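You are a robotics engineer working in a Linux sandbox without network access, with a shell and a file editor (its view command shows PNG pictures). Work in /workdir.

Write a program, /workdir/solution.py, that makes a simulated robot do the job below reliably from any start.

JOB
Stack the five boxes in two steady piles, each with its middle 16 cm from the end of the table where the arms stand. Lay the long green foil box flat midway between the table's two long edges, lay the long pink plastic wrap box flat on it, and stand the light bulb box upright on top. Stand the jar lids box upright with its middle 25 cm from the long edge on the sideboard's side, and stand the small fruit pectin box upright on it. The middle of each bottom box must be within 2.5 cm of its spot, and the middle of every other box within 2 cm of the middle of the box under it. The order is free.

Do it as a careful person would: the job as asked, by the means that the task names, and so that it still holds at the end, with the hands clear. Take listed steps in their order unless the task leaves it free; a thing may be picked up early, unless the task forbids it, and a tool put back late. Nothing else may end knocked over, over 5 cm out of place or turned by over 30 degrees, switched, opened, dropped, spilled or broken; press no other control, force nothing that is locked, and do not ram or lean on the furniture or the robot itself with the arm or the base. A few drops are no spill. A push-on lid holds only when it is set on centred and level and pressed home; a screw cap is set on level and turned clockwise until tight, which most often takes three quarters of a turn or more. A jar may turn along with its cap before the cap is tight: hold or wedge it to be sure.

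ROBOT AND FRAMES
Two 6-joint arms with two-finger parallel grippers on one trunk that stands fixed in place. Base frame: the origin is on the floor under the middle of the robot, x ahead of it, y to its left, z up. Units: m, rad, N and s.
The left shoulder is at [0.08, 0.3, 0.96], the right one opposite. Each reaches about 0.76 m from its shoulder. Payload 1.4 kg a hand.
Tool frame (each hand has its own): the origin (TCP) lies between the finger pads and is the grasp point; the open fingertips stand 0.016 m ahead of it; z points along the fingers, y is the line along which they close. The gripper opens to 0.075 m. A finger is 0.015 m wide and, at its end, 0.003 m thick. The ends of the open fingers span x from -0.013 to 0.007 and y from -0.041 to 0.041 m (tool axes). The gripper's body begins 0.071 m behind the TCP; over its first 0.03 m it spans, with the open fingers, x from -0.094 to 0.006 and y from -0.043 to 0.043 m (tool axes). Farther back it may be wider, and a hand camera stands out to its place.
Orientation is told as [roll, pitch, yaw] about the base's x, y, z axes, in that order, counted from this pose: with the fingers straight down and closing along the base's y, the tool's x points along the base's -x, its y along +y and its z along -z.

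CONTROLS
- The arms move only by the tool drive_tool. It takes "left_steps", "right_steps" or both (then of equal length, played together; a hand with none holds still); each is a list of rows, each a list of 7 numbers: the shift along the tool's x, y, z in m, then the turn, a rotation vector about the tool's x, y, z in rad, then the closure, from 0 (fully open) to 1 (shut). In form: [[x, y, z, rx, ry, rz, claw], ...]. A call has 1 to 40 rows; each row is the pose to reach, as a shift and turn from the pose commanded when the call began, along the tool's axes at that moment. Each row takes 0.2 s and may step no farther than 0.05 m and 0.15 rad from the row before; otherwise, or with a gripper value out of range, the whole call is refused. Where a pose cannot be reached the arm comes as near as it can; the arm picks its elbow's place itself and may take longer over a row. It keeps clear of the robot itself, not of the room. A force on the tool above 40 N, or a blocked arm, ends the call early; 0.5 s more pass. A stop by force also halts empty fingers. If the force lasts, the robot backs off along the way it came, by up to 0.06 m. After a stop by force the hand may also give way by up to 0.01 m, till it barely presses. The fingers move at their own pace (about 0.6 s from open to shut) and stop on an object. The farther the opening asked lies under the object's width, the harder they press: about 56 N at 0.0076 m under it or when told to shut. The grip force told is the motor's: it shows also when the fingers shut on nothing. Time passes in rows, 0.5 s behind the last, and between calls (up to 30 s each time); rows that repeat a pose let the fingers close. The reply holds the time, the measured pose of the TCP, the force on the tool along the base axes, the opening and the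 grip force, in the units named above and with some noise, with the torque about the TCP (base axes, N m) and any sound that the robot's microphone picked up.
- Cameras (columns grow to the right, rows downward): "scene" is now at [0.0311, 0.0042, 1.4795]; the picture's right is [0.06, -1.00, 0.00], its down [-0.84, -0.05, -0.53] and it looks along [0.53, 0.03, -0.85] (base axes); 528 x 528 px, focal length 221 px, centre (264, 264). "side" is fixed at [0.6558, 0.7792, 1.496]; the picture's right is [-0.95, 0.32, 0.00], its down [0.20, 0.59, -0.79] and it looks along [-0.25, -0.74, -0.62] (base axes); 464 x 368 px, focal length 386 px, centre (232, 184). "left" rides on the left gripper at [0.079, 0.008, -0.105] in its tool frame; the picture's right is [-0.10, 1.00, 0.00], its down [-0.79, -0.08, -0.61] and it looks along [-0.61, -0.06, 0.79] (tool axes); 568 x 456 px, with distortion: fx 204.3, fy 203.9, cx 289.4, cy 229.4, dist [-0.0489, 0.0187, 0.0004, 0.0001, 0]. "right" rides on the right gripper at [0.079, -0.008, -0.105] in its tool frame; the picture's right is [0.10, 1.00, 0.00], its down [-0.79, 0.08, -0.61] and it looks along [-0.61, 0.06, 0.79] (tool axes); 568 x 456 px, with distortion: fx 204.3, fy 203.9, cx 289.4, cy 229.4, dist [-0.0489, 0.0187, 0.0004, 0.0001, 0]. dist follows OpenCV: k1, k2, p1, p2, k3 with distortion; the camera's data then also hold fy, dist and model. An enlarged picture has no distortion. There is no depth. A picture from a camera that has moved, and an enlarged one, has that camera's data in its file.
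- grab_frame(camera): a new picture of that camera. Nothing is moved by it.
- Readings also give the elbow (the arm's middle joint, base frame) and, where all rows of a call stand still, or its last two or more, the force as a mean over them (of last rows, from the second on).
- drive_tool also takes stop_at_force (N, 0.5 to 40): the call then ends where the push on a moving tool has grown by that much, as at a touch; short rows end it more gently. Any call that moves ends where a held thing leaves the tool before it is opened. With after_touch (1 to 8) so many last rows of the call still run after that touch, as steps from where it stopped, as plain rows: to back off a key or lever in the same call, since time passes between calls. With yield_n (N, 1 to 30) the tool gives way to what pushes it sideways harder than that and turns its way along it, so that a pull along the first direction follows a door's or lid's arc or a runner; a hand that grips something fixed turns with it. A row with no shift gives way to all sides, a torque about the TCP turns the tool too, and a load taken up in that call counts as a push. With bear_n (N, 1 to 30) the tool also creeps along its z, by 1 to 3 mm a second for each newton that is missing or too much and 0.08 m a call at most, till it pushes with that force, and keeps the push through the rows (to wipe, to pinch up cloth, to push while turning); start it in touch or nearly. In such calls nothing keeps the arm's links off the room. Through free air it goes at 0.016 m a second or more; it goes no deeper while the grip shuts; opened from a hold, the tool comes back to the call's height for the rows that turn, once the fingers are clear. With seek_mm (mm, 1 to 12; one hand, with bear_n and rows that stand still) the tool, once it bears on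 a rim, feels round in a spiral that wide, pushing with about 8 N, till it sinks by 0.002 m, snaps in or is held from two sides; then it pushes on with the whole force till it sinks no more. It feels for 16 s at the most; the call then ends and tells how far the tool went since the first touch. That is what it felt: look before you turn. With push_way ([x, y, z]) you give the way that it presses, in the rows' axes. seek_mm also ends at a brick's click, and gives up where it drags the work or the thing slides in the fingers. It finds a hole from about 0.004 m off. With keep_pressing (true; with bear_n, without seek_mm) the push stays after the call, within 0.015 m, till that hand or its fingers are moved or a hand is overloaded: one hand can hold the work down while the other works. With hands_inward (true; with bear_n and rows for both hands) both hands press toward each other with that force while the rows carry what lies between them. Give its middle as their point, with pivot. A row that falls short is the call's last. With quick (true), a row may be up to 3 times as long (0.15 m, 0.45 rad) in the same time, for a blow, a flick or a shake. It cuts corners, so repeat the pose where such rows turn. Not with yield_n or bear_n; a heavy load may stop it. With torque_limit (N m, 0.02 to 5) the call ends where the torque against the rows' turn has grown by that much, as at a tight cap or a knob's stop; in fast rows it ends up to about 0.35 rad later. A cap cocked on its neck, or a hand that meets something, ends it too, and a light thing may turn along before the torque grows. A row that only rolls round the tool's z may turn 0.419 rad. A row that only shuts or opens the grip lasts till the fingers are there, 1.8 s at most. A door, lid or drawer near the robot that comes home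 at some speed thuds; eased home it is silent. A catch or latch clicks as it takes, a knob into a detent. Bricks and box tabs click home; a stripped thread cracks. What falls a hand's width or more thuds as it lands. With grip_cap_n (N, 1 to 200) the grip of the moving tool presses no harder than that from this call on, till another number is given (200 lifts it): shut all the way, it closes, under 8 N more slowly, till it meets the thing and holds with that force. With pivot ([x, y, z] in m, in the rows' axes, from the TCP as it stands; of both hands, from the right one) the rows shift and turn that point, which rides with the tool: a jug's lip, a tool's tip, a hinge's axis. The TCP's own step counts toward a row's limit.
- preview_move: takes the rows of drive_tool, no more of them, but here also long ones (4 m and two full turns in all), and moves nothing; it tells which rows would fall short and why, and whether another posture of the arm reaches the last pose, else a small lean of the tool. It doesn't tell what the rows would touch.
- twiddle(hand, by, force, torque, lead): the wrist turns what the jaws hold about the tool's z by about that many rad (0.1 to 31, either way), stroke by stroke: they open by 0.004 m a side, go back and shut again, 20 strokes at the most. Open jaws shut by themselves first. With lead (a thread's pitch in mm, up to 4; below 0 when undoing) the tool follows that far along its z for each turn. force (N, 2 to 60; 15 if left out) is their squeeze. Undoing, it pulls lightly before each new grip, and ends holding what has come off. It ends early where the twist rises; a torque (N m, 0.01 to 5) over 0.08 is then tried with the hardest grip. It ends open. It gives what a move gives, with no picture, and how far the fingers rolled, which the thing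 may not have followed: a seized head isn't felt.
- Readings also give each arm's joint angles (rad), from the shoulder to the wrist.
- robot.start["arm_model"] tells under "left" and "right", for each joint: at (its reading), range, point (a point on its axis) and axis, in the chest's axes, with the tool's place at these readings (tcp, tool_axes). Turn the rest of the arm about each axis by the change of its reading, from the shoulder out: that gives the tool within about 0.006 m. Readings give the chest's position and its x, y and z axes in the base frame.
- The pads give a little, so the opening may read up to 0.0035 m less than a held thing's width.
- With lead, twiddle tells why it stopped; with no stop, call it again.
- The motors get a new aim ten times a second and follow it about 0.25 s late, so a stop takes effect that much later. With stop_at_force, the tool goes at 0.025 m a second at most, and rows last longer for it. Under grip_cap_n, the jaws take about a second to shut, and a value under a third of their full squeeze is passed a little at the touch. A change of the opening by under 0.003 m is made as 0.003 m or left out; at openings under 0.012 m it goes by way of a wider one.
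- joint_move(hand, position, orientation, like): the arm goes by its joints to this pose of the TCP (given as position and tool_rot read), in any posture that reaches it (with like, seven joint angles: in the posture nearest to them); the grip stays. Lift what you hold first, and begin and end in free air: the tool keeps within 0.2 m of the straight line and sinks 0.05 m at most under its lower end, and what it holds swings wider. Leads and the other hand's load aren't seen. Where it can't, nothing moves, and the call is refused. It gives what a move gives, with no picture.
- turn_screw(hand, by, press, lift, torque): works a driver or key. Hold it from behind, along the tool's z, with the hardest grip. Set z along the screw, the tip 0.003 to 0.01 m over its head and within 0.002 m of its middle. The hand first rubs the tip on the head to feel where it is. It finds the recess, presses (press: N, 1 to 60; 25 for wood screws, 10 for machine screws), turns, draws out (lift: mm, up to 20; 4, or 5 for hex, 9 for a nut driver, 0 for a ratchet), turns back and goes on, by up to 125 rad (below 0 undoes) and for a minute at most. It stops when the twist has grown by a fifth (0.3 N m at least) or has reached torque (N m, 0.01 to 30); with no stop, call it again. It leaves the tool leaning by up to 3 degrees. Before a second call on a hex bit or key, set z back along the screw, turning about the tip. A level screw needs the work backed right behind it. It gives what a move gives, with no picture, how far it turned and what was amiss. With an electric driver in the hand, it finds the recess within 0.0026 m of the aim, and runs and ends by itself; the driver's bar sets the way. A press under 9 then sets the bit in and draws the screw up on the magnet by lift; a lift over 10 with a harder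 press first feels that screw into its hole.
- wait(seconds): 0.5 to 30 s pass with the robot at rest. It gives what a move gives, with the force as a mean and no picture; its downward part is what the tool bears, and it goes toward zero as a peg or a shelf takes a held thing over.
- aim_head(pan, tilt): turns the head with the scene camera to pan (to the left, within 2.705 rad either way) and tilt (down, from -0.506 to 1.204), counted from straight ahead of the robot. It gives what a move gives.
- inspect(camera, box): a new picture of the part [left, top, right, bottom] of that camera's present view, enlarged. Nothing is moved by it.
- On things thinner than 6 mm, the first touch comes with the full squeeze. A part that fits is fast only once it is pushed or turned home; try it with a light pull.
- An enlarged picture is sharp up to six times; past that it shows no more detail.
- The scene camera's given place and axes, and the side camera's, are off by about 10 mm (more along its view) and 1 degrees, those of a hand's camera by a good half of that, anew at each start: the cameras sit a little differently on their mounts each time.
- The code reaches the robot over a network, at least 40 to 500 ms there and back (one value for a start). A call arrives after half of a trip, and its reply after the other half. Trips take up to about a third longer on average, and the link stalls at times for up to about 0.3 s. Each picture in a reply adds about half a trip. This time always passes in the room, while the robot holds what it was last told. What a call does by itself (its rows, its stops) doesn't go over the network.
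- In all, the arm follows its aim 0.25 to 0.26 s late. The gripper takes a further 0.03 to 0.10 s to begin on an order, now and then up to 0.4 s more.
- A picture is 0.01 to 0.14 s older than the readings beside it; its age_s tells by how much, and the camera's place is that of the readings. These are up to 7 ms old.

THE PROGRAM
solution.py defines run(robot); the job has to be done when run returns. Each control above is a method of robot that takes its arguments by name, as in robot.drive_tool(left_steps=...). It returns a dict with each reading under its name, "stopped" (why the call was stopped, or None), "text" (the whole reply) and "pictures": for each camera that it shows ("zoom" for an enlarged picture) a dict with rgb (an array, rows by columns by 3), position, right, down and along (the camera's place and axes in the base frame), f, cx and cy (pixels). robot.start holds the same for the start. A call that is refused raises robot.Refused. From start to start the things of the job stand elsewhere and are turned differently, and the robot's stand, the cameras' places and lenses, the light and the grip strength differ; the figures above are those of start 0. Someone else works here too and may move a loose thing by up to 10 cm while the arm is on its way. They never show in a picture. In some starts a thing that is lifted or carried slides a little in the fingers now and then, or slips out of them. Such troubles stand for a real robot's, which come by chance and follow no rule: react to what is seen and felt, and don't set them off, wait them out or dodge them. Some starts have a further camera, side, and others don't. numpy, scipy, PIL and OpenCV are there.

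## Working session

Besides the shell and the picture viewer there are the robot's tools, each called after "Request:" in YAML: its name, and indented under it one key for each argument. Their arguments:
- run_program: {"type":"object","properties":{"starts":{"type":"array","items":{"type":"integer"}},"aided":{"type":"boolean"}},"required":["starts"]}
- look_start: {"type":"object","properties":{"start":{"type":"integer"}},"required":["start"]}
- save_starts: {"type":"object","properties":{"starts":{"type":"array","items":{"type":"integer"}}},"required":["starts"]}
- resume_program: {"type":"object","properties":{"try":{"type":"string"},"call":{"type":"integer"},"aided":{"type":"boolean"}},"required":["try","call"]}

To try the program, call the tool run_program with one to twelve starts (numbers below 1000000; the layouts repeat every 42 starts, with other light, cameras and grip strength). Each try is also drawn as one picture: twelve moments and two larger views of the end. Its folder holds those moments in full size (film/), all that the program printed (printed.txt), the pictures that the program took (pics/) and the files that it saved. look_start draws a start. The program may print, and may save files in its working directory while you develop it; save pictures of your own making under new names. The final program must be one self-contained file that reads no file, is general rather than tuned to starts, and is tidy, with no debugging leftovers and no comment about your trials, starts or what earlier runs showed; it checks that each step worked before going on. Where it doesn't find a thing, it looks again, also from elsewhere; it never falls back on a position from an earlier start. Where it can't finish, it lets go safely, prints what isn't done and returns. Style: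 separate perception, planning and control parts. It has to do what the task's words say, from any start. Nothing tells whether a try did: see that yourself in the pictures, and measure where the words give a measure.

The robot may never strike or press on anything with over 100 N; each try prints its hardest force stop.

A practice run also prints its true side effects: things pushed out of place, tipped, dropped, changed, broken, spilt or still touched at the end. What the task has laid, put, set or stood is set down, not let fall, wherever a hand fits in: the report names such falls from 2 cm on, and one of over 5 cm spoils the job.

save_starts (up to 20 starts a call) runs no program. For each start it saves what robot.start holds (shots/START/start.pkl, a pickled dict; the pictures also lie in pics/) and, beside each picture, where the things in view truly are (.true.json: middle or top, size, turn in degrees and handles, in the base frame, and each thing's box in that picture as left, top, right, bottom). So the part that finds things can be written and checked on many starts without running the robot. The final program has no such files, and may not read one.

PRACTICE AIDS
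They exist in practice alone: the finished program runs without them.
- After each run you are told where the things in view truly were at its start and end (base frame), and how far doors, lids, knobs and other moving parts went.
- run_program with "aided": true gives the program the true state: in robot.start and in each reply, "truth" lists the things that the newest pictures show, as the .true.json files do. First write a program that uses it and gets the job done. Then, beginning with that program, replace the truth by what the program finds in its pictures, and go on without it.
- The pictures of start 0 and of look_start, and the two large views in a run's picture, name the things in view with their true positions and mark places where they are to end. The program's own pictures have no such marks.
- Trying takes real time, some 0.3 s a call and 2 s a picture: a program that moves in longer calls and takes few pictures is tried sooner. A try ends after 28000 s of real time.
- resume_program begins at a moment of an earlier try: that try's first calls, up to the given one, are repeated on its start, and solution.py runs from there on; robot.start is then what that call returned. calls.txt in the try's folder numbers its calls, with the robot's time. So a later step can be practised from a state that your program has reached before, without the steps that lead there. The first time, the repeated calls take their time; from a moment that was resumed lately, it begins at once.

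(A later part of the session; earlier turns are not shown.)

View /workdir/v/a.png

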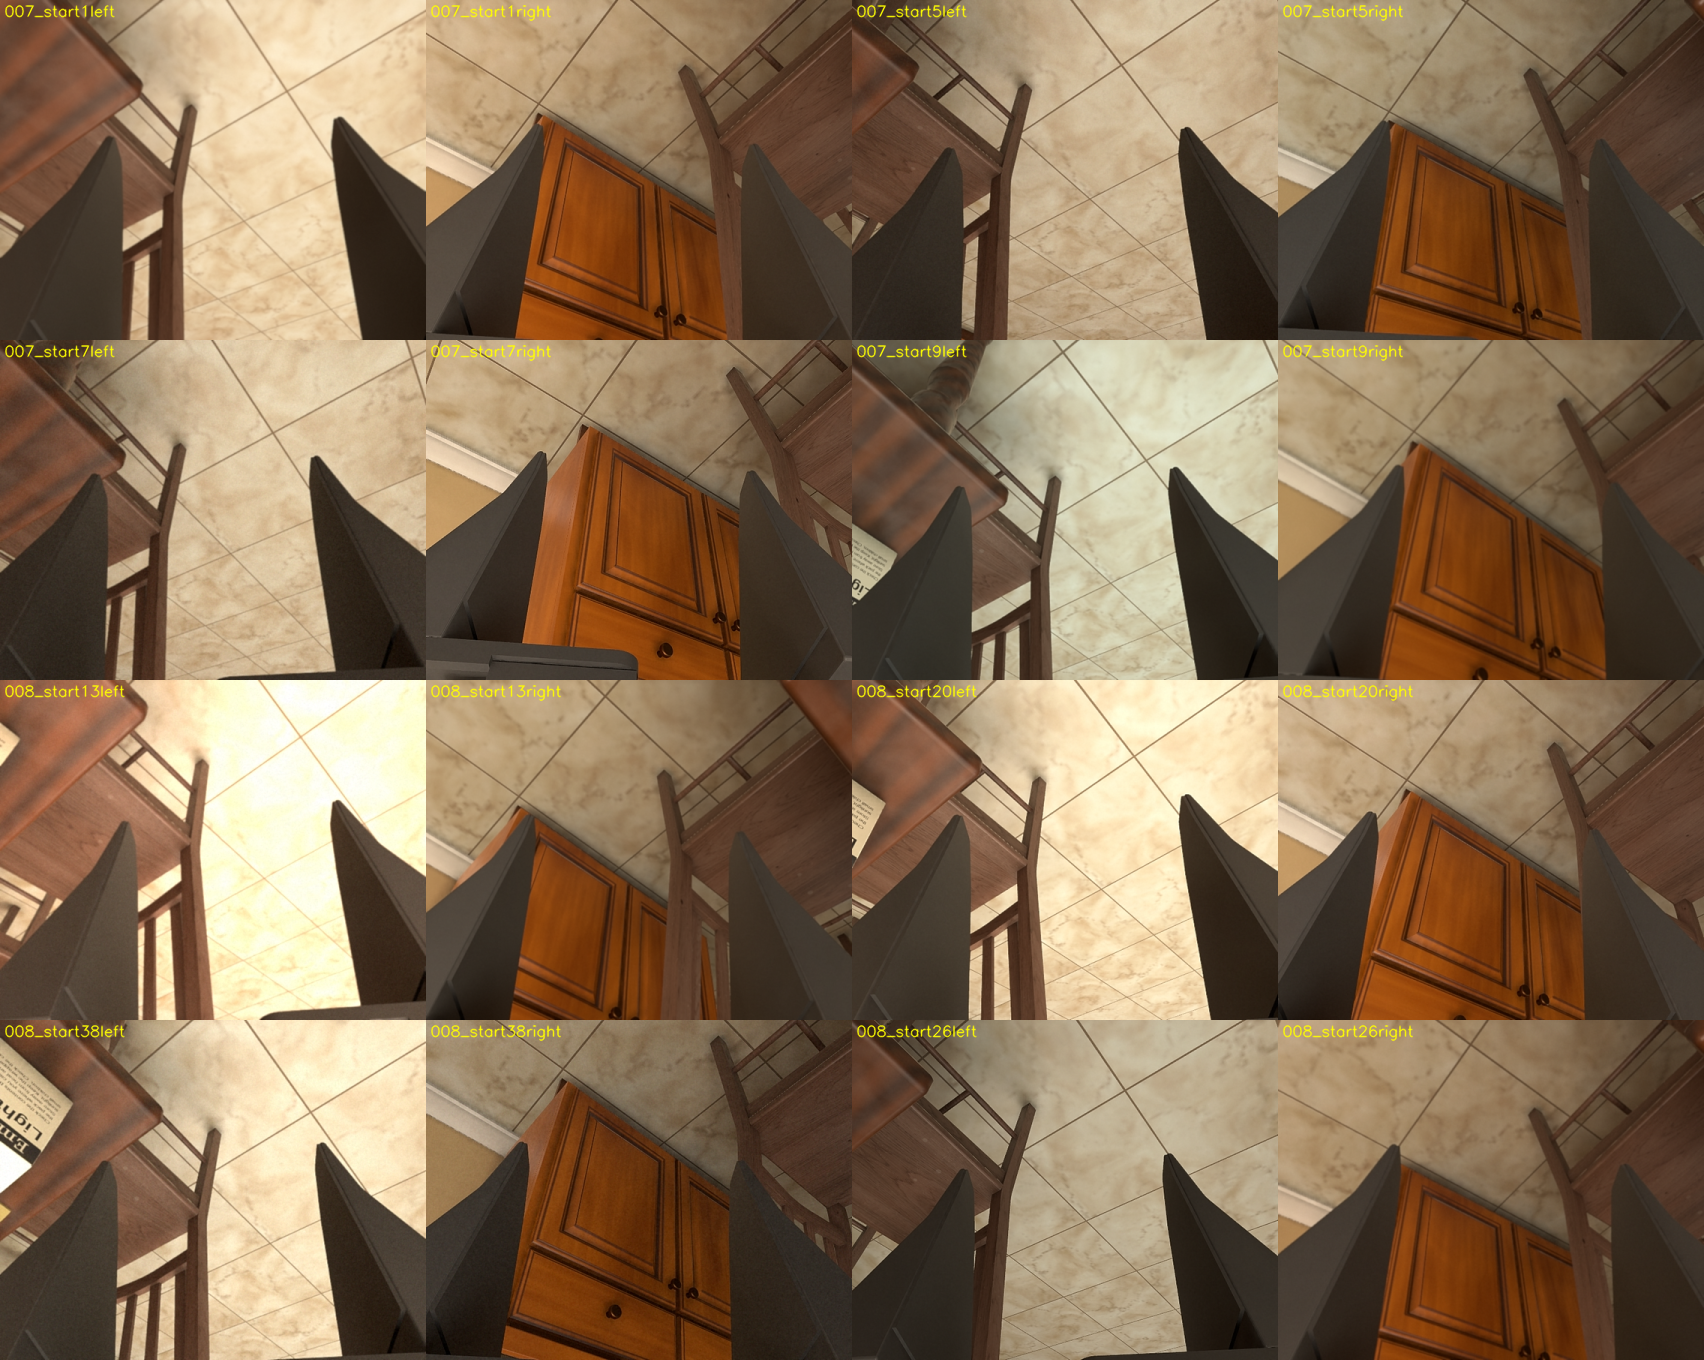

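View /workdir/v/b.png

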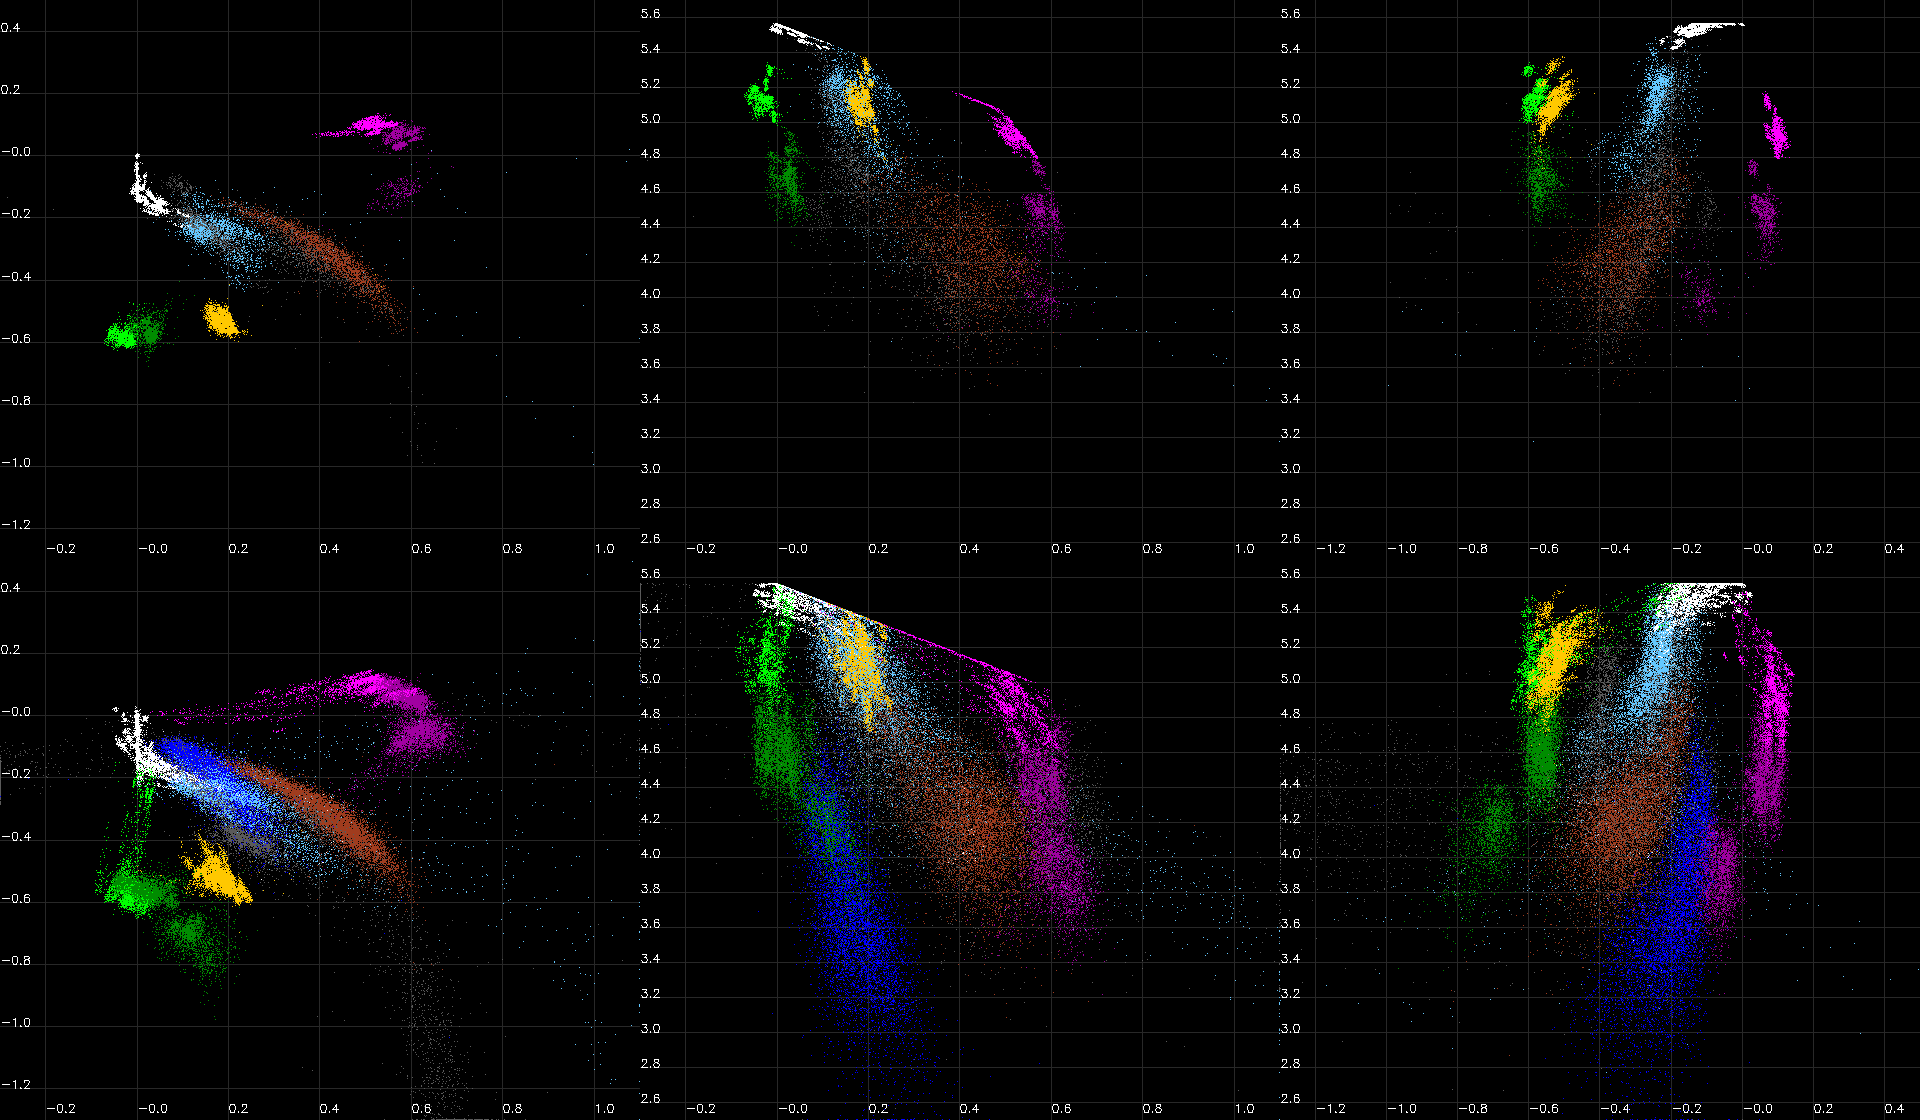

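```bash
cd /workdir; ls; ls dev; cat dev/kin.py; cat dev/mini.py; cat dev/rec.py; cat dev/data.py; cat dev/mont.py
```

```text
dev
kin0.py
pics
runs
shots
solution.py
start0
tab.py
v
data.py
e1.py
e2.py
e3.py
e4.py
kin.py
mini.py
mont.py
o1
o2
reach.py
rec.py
t1.py
t2.py
t3.py
t3b.py
t4.py
t5.py
t6.py
trk.py
import numpy as np
from scipy.spatial.transform import Rotation
UP=np.array([0.,0,1])
TOOL_DOWN=np.diag([-1.,1,-1])
def rot(v): return Rotation.from_rotvec(v).as_matrix()
def rotvec(R): return Rotation.from_matrix(R).as_rotvec()
def pose(R=np.eye(3),p=(0,0,0)):
    T=np.eye(4);T[:3,:3]=R;T[:3,3]=p;return T
def inv(T): return pose(T[:3,:3].T,-T[:3,:3].T@T[:3,3])
def unit(v): return v/np.linalg.norm(v,axis=-1,keepdims=True)
def wrap(a): return (a+np.pi)%(2*np.pi)-np.pi
def tool_R(rpy): return Rotation.from_euler('xyz',rpy).as_matrix()@TOOL_DOWN
def tool_rpy(R): return Rotation.from_matrix(R@TOOL_DOWN).as_euler('xyz')
class Kinematics:
    """Closed-form inverse kinematics: a swivel, three parallel hinges and a two-axis wrist."""
    def __init__(s,model,chest):
        real=[i for i,a in enumerate(model['axis']) if np.linalg.norm(a)>.5]
        s.real=real
        s.at=np.array(model['at'])[real]; s.range=np.array(model['range'])[real]
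        P=np.array(model['point'])[real]@chest[:3,:3].T+chest[:3,3]
        A=unit(np.array(model['axis'])[real]@chest[:3,:3].T)
        s.P,s.A=P,A
        u,_,vt=np.linalg.svd(chest[:3,:3]@np.array(model['tool_axes']).T)
        R=u@vt; tcp=chest[:3,:3]@model['tcp']+chest[:3,3]
        s.T0=pose(R,tcp)
        wrist=P[4]+A[4]*((P[5]-P[4])@A[4])
        s.wrist_in_tool=R.T@(wrist-tcp)
        s.base=np.array([P[0,0],P[0,1],P[1,2]])
        out=np.cross(A[1],UP)
        s.offset=(P[1]-s.base)@out
        s.upper,s.fore,s.neck=(np.linalg.norm(d) for d in (P[2]-P[1],P[3]-P[2],wrist-P[3]))
        s.sign=np.sign([A[0]@UP,1,1,1,A[4]@np.cross(unit(wrist-P[3]),A[1])*-1,A[5]@R[:,2]])
        s.zero=0
        s.zero=s.at-s.sign*s._angles(s.T0[None])[0][0]
    def _angles(s,T):
        R=T[:,:3,:3]; z=R[:,:,2]
        w=T[:,:3,3]+R@s.wrist_in_tool-s.base
        swivel=np.arctan2(w[:,1],w[:,0])
        out=np.stack([np.cos(swivel),np.sin(swivel),0*swivel],1); side=np.cross(UP,out)
        across=np.sum(z*side,1)
        neck=unit(z-across[:,None]*side)
        hinge=np.cross(side,neck)
        j4=w-s.neck*neck-s.offset*out
        r,h=np.sum(j4*out,1),j4[:,2]; d=np.hypot(r,h)
        spare=s.upper+s.fore-d
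        lift=np.arccos(np.clip((s.upper**2+d*d-s.fore**2)/(2*s.upper*d),-1,1))
        bend=np.pi-np.arccos(np.clip((s.upper**2+s.fore**2-d*d)/(2*s.upper*s.fore),-1,1))
        a2=-np.arctan2(h,r)-lift
        a4=wrap(np.arctan2(-neck[:,2],np.sum(neck*out,1))-a2-bend)
        a5=-np.arcsin(np.clip(across,-1,1))
        a6=np.arctan2(-np.sum(hinge*R[:,:,1],1),np.sum(hinge*R[:,:,0],1))
        elbow=s.base+out*(s.offset+s.upper*np.cos(a2))[:,None]-UP*(s.upper*np.sin(a2))[:,None]
        return np.stack([swivel,a2,bend,a4,a5,a6],1),spare,elbow,j4+s.base+s.offset*out
    def ik(s,T):
        a,spare,elbow,j4=s._angles(T)
        q=s.zero+s.sign*a
        margin=np.minimum(q-s.range[:,0],s.range[:,1]-q).min(1)
        return q,np.where(spare>0,margin,spare*10)
    def fk(s,q):
        T=np.eye(4)
        for p,a,d in zip(s.P,s.A,np.asarray(q)-s.at):
            R=rot(a*d); T=T@pose(R,p-R@p)
        return T@s.T0
if __name__=='__main__':
    import pickle
    np.set_printoptions(precision=4,suppress=True,linewidth=200)
    for st in (0,3,4):
      d=pickle.load(open(f'../shots/{st}/start.pkl','rb'))
      for h in('left','right'):
        k=Kinematics(d['arm_model'][h],pose(np.array(d['chest axes']).T,d['chest position']))
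        print(k.base,k.offset,k.upper,k.fore,k.neck,k.wrist_in_tool,k.sign,k.zero)
        rng=np.random.default_rng(0)
        for i in range(3):
            q=np.array([0,.5,1.5,.5,1.57,0])+rng.uniform(-.8,.8,6)
            print(k.ik(k.fk(q)[None])[0]-q)
np.set_printoptions(precision=4,suppress=True,linewidth=200)
class Arm:
    def __init__(s,robot,h):
        s.robot,s.h=robot,h; d=robot.start
        s.k=Kinematics(d['arm_model'][h],pose(np.array(d['chest axes']).T,d['chest position']))
        s.read(d); s.cmd=s.T.copy(); s.claw=0.
    def read(s,r):
        s.r=r; s.T=pose(tool_R(r[s.h+'_tool_rot']),r[s.h+'_position'])
    def rows(s,path,claw=None,**kw):
        if claw is not None: s.claw=claw
        for i in range(0,len(path),40):
            part=path[i:i+40]
            rows=[]
            for T in part:
                D=inv(s.cmd)@T; rows.append([*map(float,D[:3,3]),*map(float,rotvec(D[:3,:3])),float(s.claw)])
            r=s.robot.drive_tool(**{s.h+'_steps':rows},**kw); s.cmd=part[-1].copy(); s.read(r)
            if r['stopped']: print('STOPPED',r['stopped']); break
        return r
    def err(s):
        return (s.T[:3,3]-s.cmd[:3,3])*1000,np.degrees(rotvec(s.T[:3,:3]@s.cmd[:3,:3].T))
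    def joint(s,T):
        q0=s.k.ik(s.cmd[None])[0][0]; q1,m=s.k.ik(T[None]); q1=q1[0]
        if m[0]<0: print('unreachable',m); return
        n=int(np.ceil(max(np.abs(q1-q0).sum()/.12,1)))
        return s.rows([s.k.fk(q0+(q1-q0)*(i+1)/n) for i in range(n)])
    def line(s,T,step=.02,**kw):
        A=s.cmd; w=rotvec(T[:3,:3]@A[:3,:3].T); d=T[:3,3]-A[:3,3]
        n=int(np.ceil(max(np.linalg.norm(d)/step,np.linalg.norm(w)/.1,1)))
        return s.rows([pose(rot(w*(i+1)/n)@A[:3,:3],A[:3,3]+d*(i+1)/n) for i in range(n)],**kw)
    def up(s):
        T=s.cmd.copy(); T[2,3]=max(T[2,3],.99); s.line(T)
    def park(s):
        sg=1 if s.h=='left' else -1
        s.joint(pose(tool_R([0,-.1,sg*1.0]),[.2,sg*.52,1.04]))

# ---- development recorder ----
import pickle as _pickle, cv2 as _cv2, time as _time
class _Recorder:
    def __init__(s,robot):
        s._r=robot; s.start=robot.start; s.Refused=robot.Refused; s._f=open('log.pkl','wb'); s._n=0; s._save('start',{},robot.start)
    def _save(s,name,kw,r):
        if isinstance(r,dict):
            r=dict(r); r['pictures']={c:{k:v for k,v in p.items() if k!='rgb'} for c,p in r.get('pictures',{}).items()}
        _pickle.dump((name,kw,r),s._f); s._f.flush()
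    def __getattr__(s,name):
        def call(**kw):
            try: r=getattr(s._r,name)(**kw)
            except s.Refused as e:
                s._save(name,kw,'REFUSED '+str(e)); raise
            s._n+=1; s._save(name,kw,r); return r
        return call
_run=run
def run(robot):
    t=_time.time(); c=_time.process_time(); rec=_Recorder(robot)
    try: _run(rec)
    finally: print(f'[dev] real {_time.time()-t:.0f}s cpu {_time.process_time()-c:.0f}s calls {rec._n}')
import pickle,json,glob,numpy as np
short={'box of aluminum foil':'foil','box of fruit pectin':'pectin','box of jar lids':'lids','box of light bulbs':'bulbs','box of plastic wrap':'wrap','dining table':'table'}
def start(s): return pickle.load(open(f'/workdir/shots/{s}/start.pkl','rb'))
def truth(s):
    T={}
    for f in glob.glob(f'/workdir/shots/{s}/pics/*.true.json'):
        for t in json.load(open(f))['things']:
            if t['name'] in short: T[short[t['name']]]=t
    return T
import cv2,os
def log(run):
    out=[]
    with open(f'/workdir/runs/{run}/log.pkl','rb') as f:
        while True:
            try: out.append(pickle.load(f))
            except EOFError: break
    files=sorted(glob.glob(f'/workdir/runs/{run}/pics/*.png'))
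    files=[f for f in files if not os.path.basename(f).startswith('000')]
    k=0
    for name,kw,r in out:
        if not isinstance(r,dict): continue
        for c,p in r['pictures'].items():
            if name=='start': p['file']=f'/workdir/runs/{run}/pics/000_{c}.png'
            else:
                p['file']=files[k]; assert c in files[k],(c,files[k]); k+=1
            p['camera']=kw.get('camera',c)
    return out
def load(p):
    p=dict(p); p['rgb']=cv2.imread(p['file'])[...,::-1].copy(); return p
import sys,cv2,numpy as np
def mont(ims,out,cols=3,labels=None):
    H=max(i.shape[0] for i in ims);W=max(i.shape[1] for i in ims)
    rows=(len(ims)+cols-1)//cols
    M=np.zeros((rows*H,cols*W,3),np.uint8)
    for k,i in enumerate(ims):
        y,x=k//cols*H,k%cols*W
        M[y:y+i.shape[0],x:x+i.shape[1]]=i
        if labels: cv2.putText(M,str(labels[k]),(x+4,y+16),0,.5,(0,255,255),1,cv2.LINE_AA)
    cv2.imwrite(out,M)
if __name__=='__main__':
    mont([cv2.imread(f) for f in sys.argv[3:]],sys.argv[1],int(sys.argv[2]),[f.split('/')[-1] for f in sys.argv[3:]])
```

```bash
cd /workdir/dev; cat trk.py; cat e3.py; cat e4.py
```

```text
import cv2, numpy as np
from kin import *
SIZES={'foil':(.31,.05,.05),'wrap':(.31,.05,.05),'bulbs':(.12,.062,.115),'lids':(.09,.035,.09),'pectin':(.08,.028,.1)}
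PAINT={'foil':0,'wrap':1,'bulbs':2,'lids':2,'pectin':2}
BAND=.2
def step(x,w): return np.clip(.5+x/(2*w),0,1)
def paints(rgb):
    c=np.log(cv2.GaussianBlur(rgb.astype(np.float32),(0,0),.7)+6)
    rg,bg,g=c[...,0]-c[...,1],c[...,2]-c[...,1],c[...,1]
    green=step(.05-rg,.04)*step(-.2-bg,.1)*step(g-3.6,.2)
    pink=step(rg-.12,.06)*step(bg-.02,.04)*step(c[...,0]-4.4,.2)
    cream=step(.27-rg,.05)*step(rg+.06,.04)*step(bg+.47,.06)*step(g-4.65,.15)
    return np.dstack([green,pink,cream]).astype(np.float32)
class View:
    def __init__(s,p):
        rgb=np.ascontiguousarray(p['rgb']); s.f,s.c=p['f'],np.array([p['cx'],p['cy']])-.5
        if 'dist' in p:
            K=np.array([[p['f'],0,s.c[0]],[0,p['fy'],s.c[1]],[0,0,1]]); K2=K.copy(); K2[1,1]=p['f']
            rgb=cv2.undistort(rgb,K,np.array(p['dist'],float),None,K2)
        u,_,vt=np.linalg.svd(np.array([p['right'],p['down'],p['along']]).T)
        s.T=pose(u@vt,p['position']); s.rgb=rgb; s.img=cv2.GaussianBlur(rgb.astype(np.float32),(0,0),.6)
        s.P=paints(rgb); s.valid=np.ones(rgb.shape[:2],np.float32); s._g={}
    def pix(s,X): return X[...,:2]/np.maximum(X[...,2:],1e-3)*s.f+s.c
    def slopes(s,sigma):
        if sigma not in s._g:
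            v=s.valid[...,None]; b=lambda a:cv2.GaussianBlur(a,(0,0),sigma,borderType=cv2.BORDER_CONSTANT)
            P=b(s.P*v)/(b(s.valid)[...,None]+1e-3)
            G=np.stack([np.gradient(P,axis=1),np.gradient(P,axis=0)],-1)*(2.5*sigma*v[...,None])
            G[[0,-1]]=0; G[:,[0,-1]]=0
            s._g[sigma]=G
        return s._g[sigma]
def sample(img,uv):
    sh=uv.shape[:-1]; m=uv.reshape(sh[0],-1,2).astype(np.float32)
    return cv2.remap(img,m[...,0],m[...,1],cv2.INTER_LINEAR).reshape(sh+img.shape[2:])
class Outline:
    def __init__(s,name):
        h=np.array(SIZES[name])/2; E=np.eye(3); rows=[]; cream=PAINT[name]==2
        for a in range(3):
            for sa in(-1,1):
                lo,hi=-h.copy(),h.copy()
                if cream and a!=2: hi[2]-=2*h[2]*BAND
                for b in range(3):
                    if b==a: continue
                    c=3-a-b
                    for sb in(-1,1):
                        n=int(np.ceil((hi[c]-lo[c])/.006))
                        joined=not(cream and (sb if b==2 else sa if a==2 else -1)>0)
                        for u in (np.arange(n)+.5)/n:
                            p=np.zeros(3); p[a]=sa*h[a]; p[b]=hi[b] if sb>0 else lo[b]; p[c]=lo[c]+u*(hi[c]-lo[c])
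                            rows.append([*p,*E[c]*(hi[c]-lo[c])/n,*(E[a]*sa),*(E[b]*sb),joined,hi[b]-lo[b]])
        r=np.array(rows); s.p,s.t,s.n,s.out,s.joined,s.width=r[:,:3],r[:,3:6],r[:,6:9],r[:,9:12],r[:,12]>0,r[:,13]; s.half=h; s.paint=PAINT[name]
OUT={n:Outline(n) for n in SIZES}
def xf(T,p): return p@T[:3,:3].T+T[:3,3]
def hidden(X,T,half):
    o=inv(T)[:3,3]; d=X@T[:3,:3]
    with np.errstate(divide='ignore',invalid='ignore'):
        a,b=(-half-o)/d,(half-o)/d
    near,far=np.minimum(a,b).max(1),np.maximum(a,b).min(1)
    return (near<far)&(near<.995)&(far>0)
def visible(view,poses):
    """poses: name -> box pose in the camera's frame"""
    out={}
    for n,T in poses.items():
        o=OUT[n]; X=xf(T,o.p); d=unit(X); R=T[:3,:3]
        face=-np.sum(d*(o.n@R.T),1); nb=-np.sum(d*(o.out@R.T),1)
        uv=view.pix(X); t=view.pix(X+o.t@R.T*.5)-view.pix(X-o.t@R.T*.5); ln=np.linalg.norm(t,axis=1)+1e-9
        nrm=np.stack([t[:,1],-t[:,0]],1)/ln[:,None]
        w=np.sum(nrm*(uv-view.pix(X-o.out@R.T*.002)),1); nrm*=np.sign(w)[:,None]; wide=np.abs(w)*o.width/.002
        crease=o.joined&(nb>0)
        ok=(face>0)&(X[:,2]>.02)&(wide>2)
        for m,U in poses.items():
            if m!=n: ok&=~hidden(X,U,OUT[m].half)
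        i=np.flatnonzero(ok); out[n]=(i,nrm[i],ln[i],crease[i],wide[i])
    return out
def linearise(model,x,vis):
    def pts(x):
        return [np.concatenate([xf(P[n],OUT[n].p[v[n][0]]) for n in v]) for P,v in zip(model(x),vis)]
    X=pts(x); J=[pts(x+1e-5*e) for e in np.eye(len(x))]
    return X,[np.stack([(j[k]-X[k])/1e-5 for j in J],-1) for k in range(len(X))]
def search(views,model,x,cov,scales=(12,8,6,4,3,2,2),count=800,rng=np.random.default_rng(0)):
    info=np.linalg.inv(cov); x0=x.copy()
    for sigma in scales:
        vis=[visible(v,P) for v,P in zip(views,model(x))]
        Xs,Js=linearise(model,x,vis); D=rng.multivariate_normal(0*x,cov,count); D[0]=0
        score=-.5*np.einsum('ij,jk,ik->i',D+x-x0,info,D+x-x0)*2
        for v,vi,X,J in zip(views,vis,Xs,Js):
            nrm,ln,crease=(np.concatenate([vi[n][k] for n in vi]) for k in(1,2,3)); paint=np.concatenate([np.full(len(vi[n][0]),OUT[n].paint) for n in vi])
            k=~crease; G=v.slopes(sigma); H,W=G.shape[:2]
            uv=v.pix(X[k]+np.einsum('nij,mj->mni',J[k],D,optimize=True))
            g=G[np.clip(uv[...,1]+.5,0,H-1).astype(int),np.clip(uv[...,0]+.5,0,W-1).astype(int),paint[k]]
            score-=np.einsum('mni,ni->m',g,nrm[k]*np.sqrt(np.minimum(ln[k],9))[:,None]/2)
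        el=D[np.argsort(-score)[:count//25]]; x=x+el.mean(0); cov=.2*cov+1.2*np.cov(el.T)
    return x,score.max()
def edges(view,uv,nrm,paint,crease,reach):
    t=np.arange(-reach-4,reach+4.1,1.); tan=np.stack([-nrm[:,1],nrm[:,0]],1)
    at=uv[:,None,None]+nrm[:,None,None]*t[None,:,None,None]+tan[:,None,None]*np.array([-1.5,0,1.5])[None,None,:,None]
    c=sample(view.img,at).mean(2); P=np.take_along_axis(sample(view.P,at).mean(2),paint[:,None,None],2)[...,0]
    ok=sample(view.valid,at).min(2)>.9
    g=np.linalg.norm(c[:,2:]-c[:,:-2],axis=2); g0,gm,gp=g[:,3:-3],g[:,2:-4],g[:,4:-2]
    pin=np.maximum(P[:,2:-6],P[:,1:-7]); pout=np.minimum(P[:,6:-2],P[:,7:-1])
    fit=np.where(crease[:,None],pin*pout*.5,pin*(1-.7*pout))
    s=g0/(g0+25)*fit*((g0>=gm)&(g0>gp))*(ok[:,2:-6]&ok[:,6:-2])*np.exp(-.5*(t[4:-4]/reach)**2)
    k=s.argmax(1); r=np.arange(len(k)); a,b,c=gm[r,k],g0[r,k],gp[r,k]
    return t[4:-4][k]+.5*(a-c)/np.minimum(a-2*b+c,-1e-6)*(s[r,k]>0),s[r,k]*(s[r,k]>.1),ok[:,reach+2]&ok[:,reach+6]
def refine(views,model,x,x0,cov,reaches=(6,4,3,2,2),dbg=None):
    info=np.linalg.inv(cov)
    for reach in reaches:
        vis=[visible(v,P) for v,P in zip(views,model(x))]; Xs,Js=linearise(model,x,vis); A,b,w=[],[],[]; rep={}
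        for v,vi,X,J in zip(views,vis,Xs,Js):
            nrm,ln,crease=(np.concatenate([vi[n][k] for n in vi]) for k in(1,2,3)); paint=np.concatenate([np.full(len(vi[n][0]),OUT[n].paint) for n in vi])
            if not len(X): continue
            name=np.concatenate([[n]*len(vi[n][0]) for n in vi])
            uv=v.pix(X); d,s,seen=edges(v,uv,nrm,paint,crease,reach)
            row=np.concatenate([nrm,-np.sum(nrm*X[:,:2],1,keepdims=True)/X[:,2:]],1)*v.f/X[:,2:]
            A.append(np.einsum('ni,nij->nj',row,J)); b.append(d); w.append(s*np.minimum(ln/6,1))
            for n in vi:
                k=(name==n)&seen&~crease
                rep[n]=rep.get(n,0)+np.array([k.sum(),((s>0)&(np.abs(d)<1.3))[k].sum()])
            if dbg is not None and reach==reaches[-1]: dbg[v]=(uv,d,s,seen,nrm)
        A,b,w=np.concatenate(A),np.concatenate(b),np.concatenate(w); dx=0*x
        for it in range(5):
            r=b-A@dx; u=w/(1+(r/(.35*reach))**2)/1.0**2
            H=A.T@(A*u[:,None])+info; dx=np.linalg.solve(H,A.T@(u*b)-info@(x-x0))
        x=x+dx
    return x,np.linalg.inv(H),rep
def nudge(T,x,pivot=None):
    p=T[:3,3] if pivot is None else pivot; R=rot(x[3:6]); return pose(R,p+x[:3]-R@p)@T
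def draw(view,d,scale=1):
    im=cv2.resize(view.rgb[...,::-1],None,fx=scale,fy=scale,interpolation=cv2.INTER_CUBIC)
    im[cv2.resize(view.valid,None,fx=scale,fy=scale)<.5,0]=120
    uv,dd,s,seen,nrm=d
    for p,a,b,c in zip(uv,dd,s,seen):
        if np.abs(p).max()<2000: cv2.circle(im,tuple(int(v) for v in ((p+.5)*scale-.5)*8),10,(0,255,0) if b>0 and abs(a)<1.3 else (0,0,255) if c else (255,255,0),-1,cv2.LINE_AA,3)
    return im
def truepose(n,t):
    yaw=np.radians(t['yaw']+(90 if n in('foil','wrap') else 0)); return pose(rot(UP*yaw),t['centre'])
def zoom(robot,s,X,r):
    c=X-s['position']; z=c@s['along']; u=s['cx']+s['f']*(c@s['right'])/z; v=s['cy']+s['f']*(c@s['down'])/z
    h=max(44,s['f']*r/z); H,W=s['rgb'].shape[:2]
    return robot.inspect(camera='scene',box=[max(0,int(u-h)),max(0,int(v-h)),min(W,int(u+h)),min(H,int(v+h))])
def spheres(g):
    S=[]
    for s in(1,-1):
        for z,xs,r in((.013,(.003,-.009),.003),(0,(.002,-.012),.004),(-.016,(0,-.012,-.024),.0065),(-.032,(-.003,-.02,-.038),.009),(-.048,(-.005,-.028,-.055),.011),(-.062,(-.007,-.033,-.058,-.082),.013)):
            S+=[(x,s*(g+r),z,r) for x in xs]
    S+=[(x,y,-.082,.013) for x in(-.006,-.031,-.057,-.082) for y in(-.03,0,.03)]
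    S+=[(-.044,0,-.11,.034),(-.044,0,-.166,.06),(.088,0,-.116,.026)]+[(x,0,-.118,.01) for x in(0,.02,.04,.06)]
    return np.array(S)
def clear(T,things):
    S=spheres(.0375); P=S[:,:3]@T[:3,:3].T+T[:3,3]; m=(P[:,2]-.76-S[:,3]).min()
    for t in things:
        d=np.abs((P-t['centre'])@rot(UP*np.radians(t['yaw'])))-np.array(t['size'])/2
        m=min(m,(np.linalg.norm(np.maximum(d,0),axis=1)+np.minimum(d.max(1),0)-S[:,3]).min())
    return m
def run(robot):
    L,R=Arm(robot,'left'),Arm(robot,'right')
    for a in(L,R):
        a.up(); a.park()
    robot.aim_head(pan=0.15,tilt=0.95)
    r=robot.grab_frame(camera='scene'); sc=r['pictures']['scene']
    things={t['name']:t for t in r['truth']+robot.start['truth'] if t['name'].startswith('box')}
    zoom(robot,sc,np.array([.5,.1,.76]),.62)
    for y in(.36,.08,-.2): zoom(robot,sc,np.array([.52,y,.79]),.23)
    for h in('left','right'): robot.inspect(camera=h,box=[180,140,400,316])
    rng=np.random.default_rng(int(sc['f']*10))
    for a,names in((L,('box of light bulbs','box of plastic wrap','box of aluminum foil')),(R,('box of aluminum foil','box of fruit pectin','box of jar lids'))):
        for n in names:
            t=things[n]; ax=np.array([1.,0,0]) if ('bulb' in n or 'lids' in n) else np.array([0,1.,0])
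            c=np.array(t['centre']); c[2]=t['foot_top_z'][1]
            for up in (rng.uniform(.07,.11),rng.uniform(.03,.05)):
                best=None
                for sg in(1,-1):
                    for tl in range(-60,61,5):
                        for back in(0,.03,.06):
                            z=rot(ax*np.radians(tl))@-UP; y=sg*ax
                            T=pose(np.stack([np.cross(y,z),y,z],1),c+UP*up-back*unit(np.array([*(c-a.k.base)[:2],0])))
                            if a.k.ik(T[None])[1][0]>.06 and clear(T,things.values())>.022:
                                cost=abs(tl)+back*400+rng.uniform(0,15)
                                if best is None or cost<best[0]: best=cost,T
                if best is None: continue
                T=best[1]
                q0=a.k.ik(a.cmd[None])[0][0];q1=a.k.ik(T[None])[0][0]
                if min(clear(a.k.fk(q0+(q1-q0)*u),things.values()) for u in np.linspace(.1,.9,15))<.022:
                    a.park(); q0=a.k.ik(a.cmd[None])[0][0]
                    if min(clear(a.k.fk(q0+(q1-q0)*u),things.values()) for u in np.linspace(.1,.9,15))<.02: continue
                a.joint(T); print(n,a.h,a.err()); robot.grab_frame(camera=a.h)
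        T=a.cmd.copy(); T[2,3]+=.04
        if a.k.ik(T[None])[1][0]>0: a.line(T)
        a.park()
def zoom(robot,s,X,r):
    c=X-s['position']; z=c@s['along']; u=s['cx']+s['f']*(c@s['right'])/z; v=s['cy']+s['f']*(c@s['down'])/z
    h=max(44,s['f']*r/z); H,W=s['rgb'].shape[:2]
    return robot.inspect(camera='scene',box=[max(0,int(u-h)),max(0,int(v-h)),min(W,int(u+h)),min(H,int(v+h))])
def spheres(g):
    S=[]
    for s in(1,-1):
        for z,xs,r in((.013,(.003,-.009),.003),(0,(.002,-.012),.004),(-.016,(0,-.012,-.024),.0065),(-.032,(-.003,-.02,-.038),.009),(-.048,(-.005,-.028,-.055),.011),(-.062,(-.007,-.033,-.058,-.082),.013)):
            S+=[(x,s*(g+r),z,r) for x in xs]
    S+=[(x,y,-.082,.013) for x in(-.006,-.031,-.057,-.082) for y in(-.03,0,.03)]
    S+=[(-.044,0,-.11,.034),(-.044,0,-.166,.06),(.088,0,-.116,.026)]+[(x,0,-.118,.01) for x in(0,.02,.04,.06)]
    return np.array(S)
def clear(T,things):
    S=spheres(.0375); P=S[:,:3]@T[:3,:3].T+T[:3,3]; m=(P[:,2]-.76-S[:,3]).min()
    for t in things:
        d=np.abs((P-t['centre'])@rot(UP*np.radians(t['yaw'])))-np.array(t['size'])/2
        m=min(m,(np.linalg.norm(np.maximum(d,0),axis=1)+np.minimum(d.max(1),0)-S[:,3]).min())
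    return m
def run(robot):
    L,R=Arm(robot,'left'),Arm(robot,'right')
    for a in(L,R):
        a.up(); a.park()
    robot.aim_head(pan=0.15,tilt=0.95)
    r=robot.grab_frame(camera='scene'); sc=r['pictures']['scene']
    things={t['name']:t for t in r['truth']+robot.start['truth'] if t['name'].startswith('box')}
    zoom(robot,sc,np.array([.5,.1,.76]),.62)
    for y in(.36,.08,-.2): zoom(robot,sc,np.array([.52,y,.79]),.23)
    for h in('left','right'): robot.inspect(camera=h,box=[180,140,400,316])
    rng=np.random.default_rng(int(sc['f']*10))

    for a in(L,R):
        sg=1 if a.h=='left' else -1; n=0
        p=robot.start['pictures'][a.h]; Rt=tool_R(robot.start[a.h+'_tool_rot']); along=p['along']@Rt; cam=(p['position']-robot.start[a.h+'_position'])@Rt
        cs=np.array([t['centre'] for t in things.values()])
        for k in range(20000):
            T=pose(tool_R([rng.uniform(-.9,.9),rng.uniform(-1.0,.3),rng.uniform(-1.7,1.7)]),[rng.uniform(.25,.62),sg*rng.uniform(-.1,.45),rng.uniform(.96,1.05)])
            if a.k.ik(T[None])[1][0]<.1 or clear(T,things.values())<.075: continue
            d=unit((cs-T[:3,3])@T[:3,:3]-cam); dn=np.array([-.79,0,-.61]); z=d@along
            if ((z>.3)&(np.abs(d[:,1])<1.1*z)&(d@dn<.05*z)&(d@dn>-.9*z)).sum()<3: continue
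            q0=a.k.ik(a.cmd[None])[0][0];q1=a.k.ik(T[None])[0][0]
            if min(clear(a.k.fk(q0+(q1-q0)*u),things.values()) for u in np.linspace(.1,.9,15))<.06: continue
            a.joint(T); robot.grab_frame(camera=a.h); n+=1
            if n==14: break
        a.park()
```

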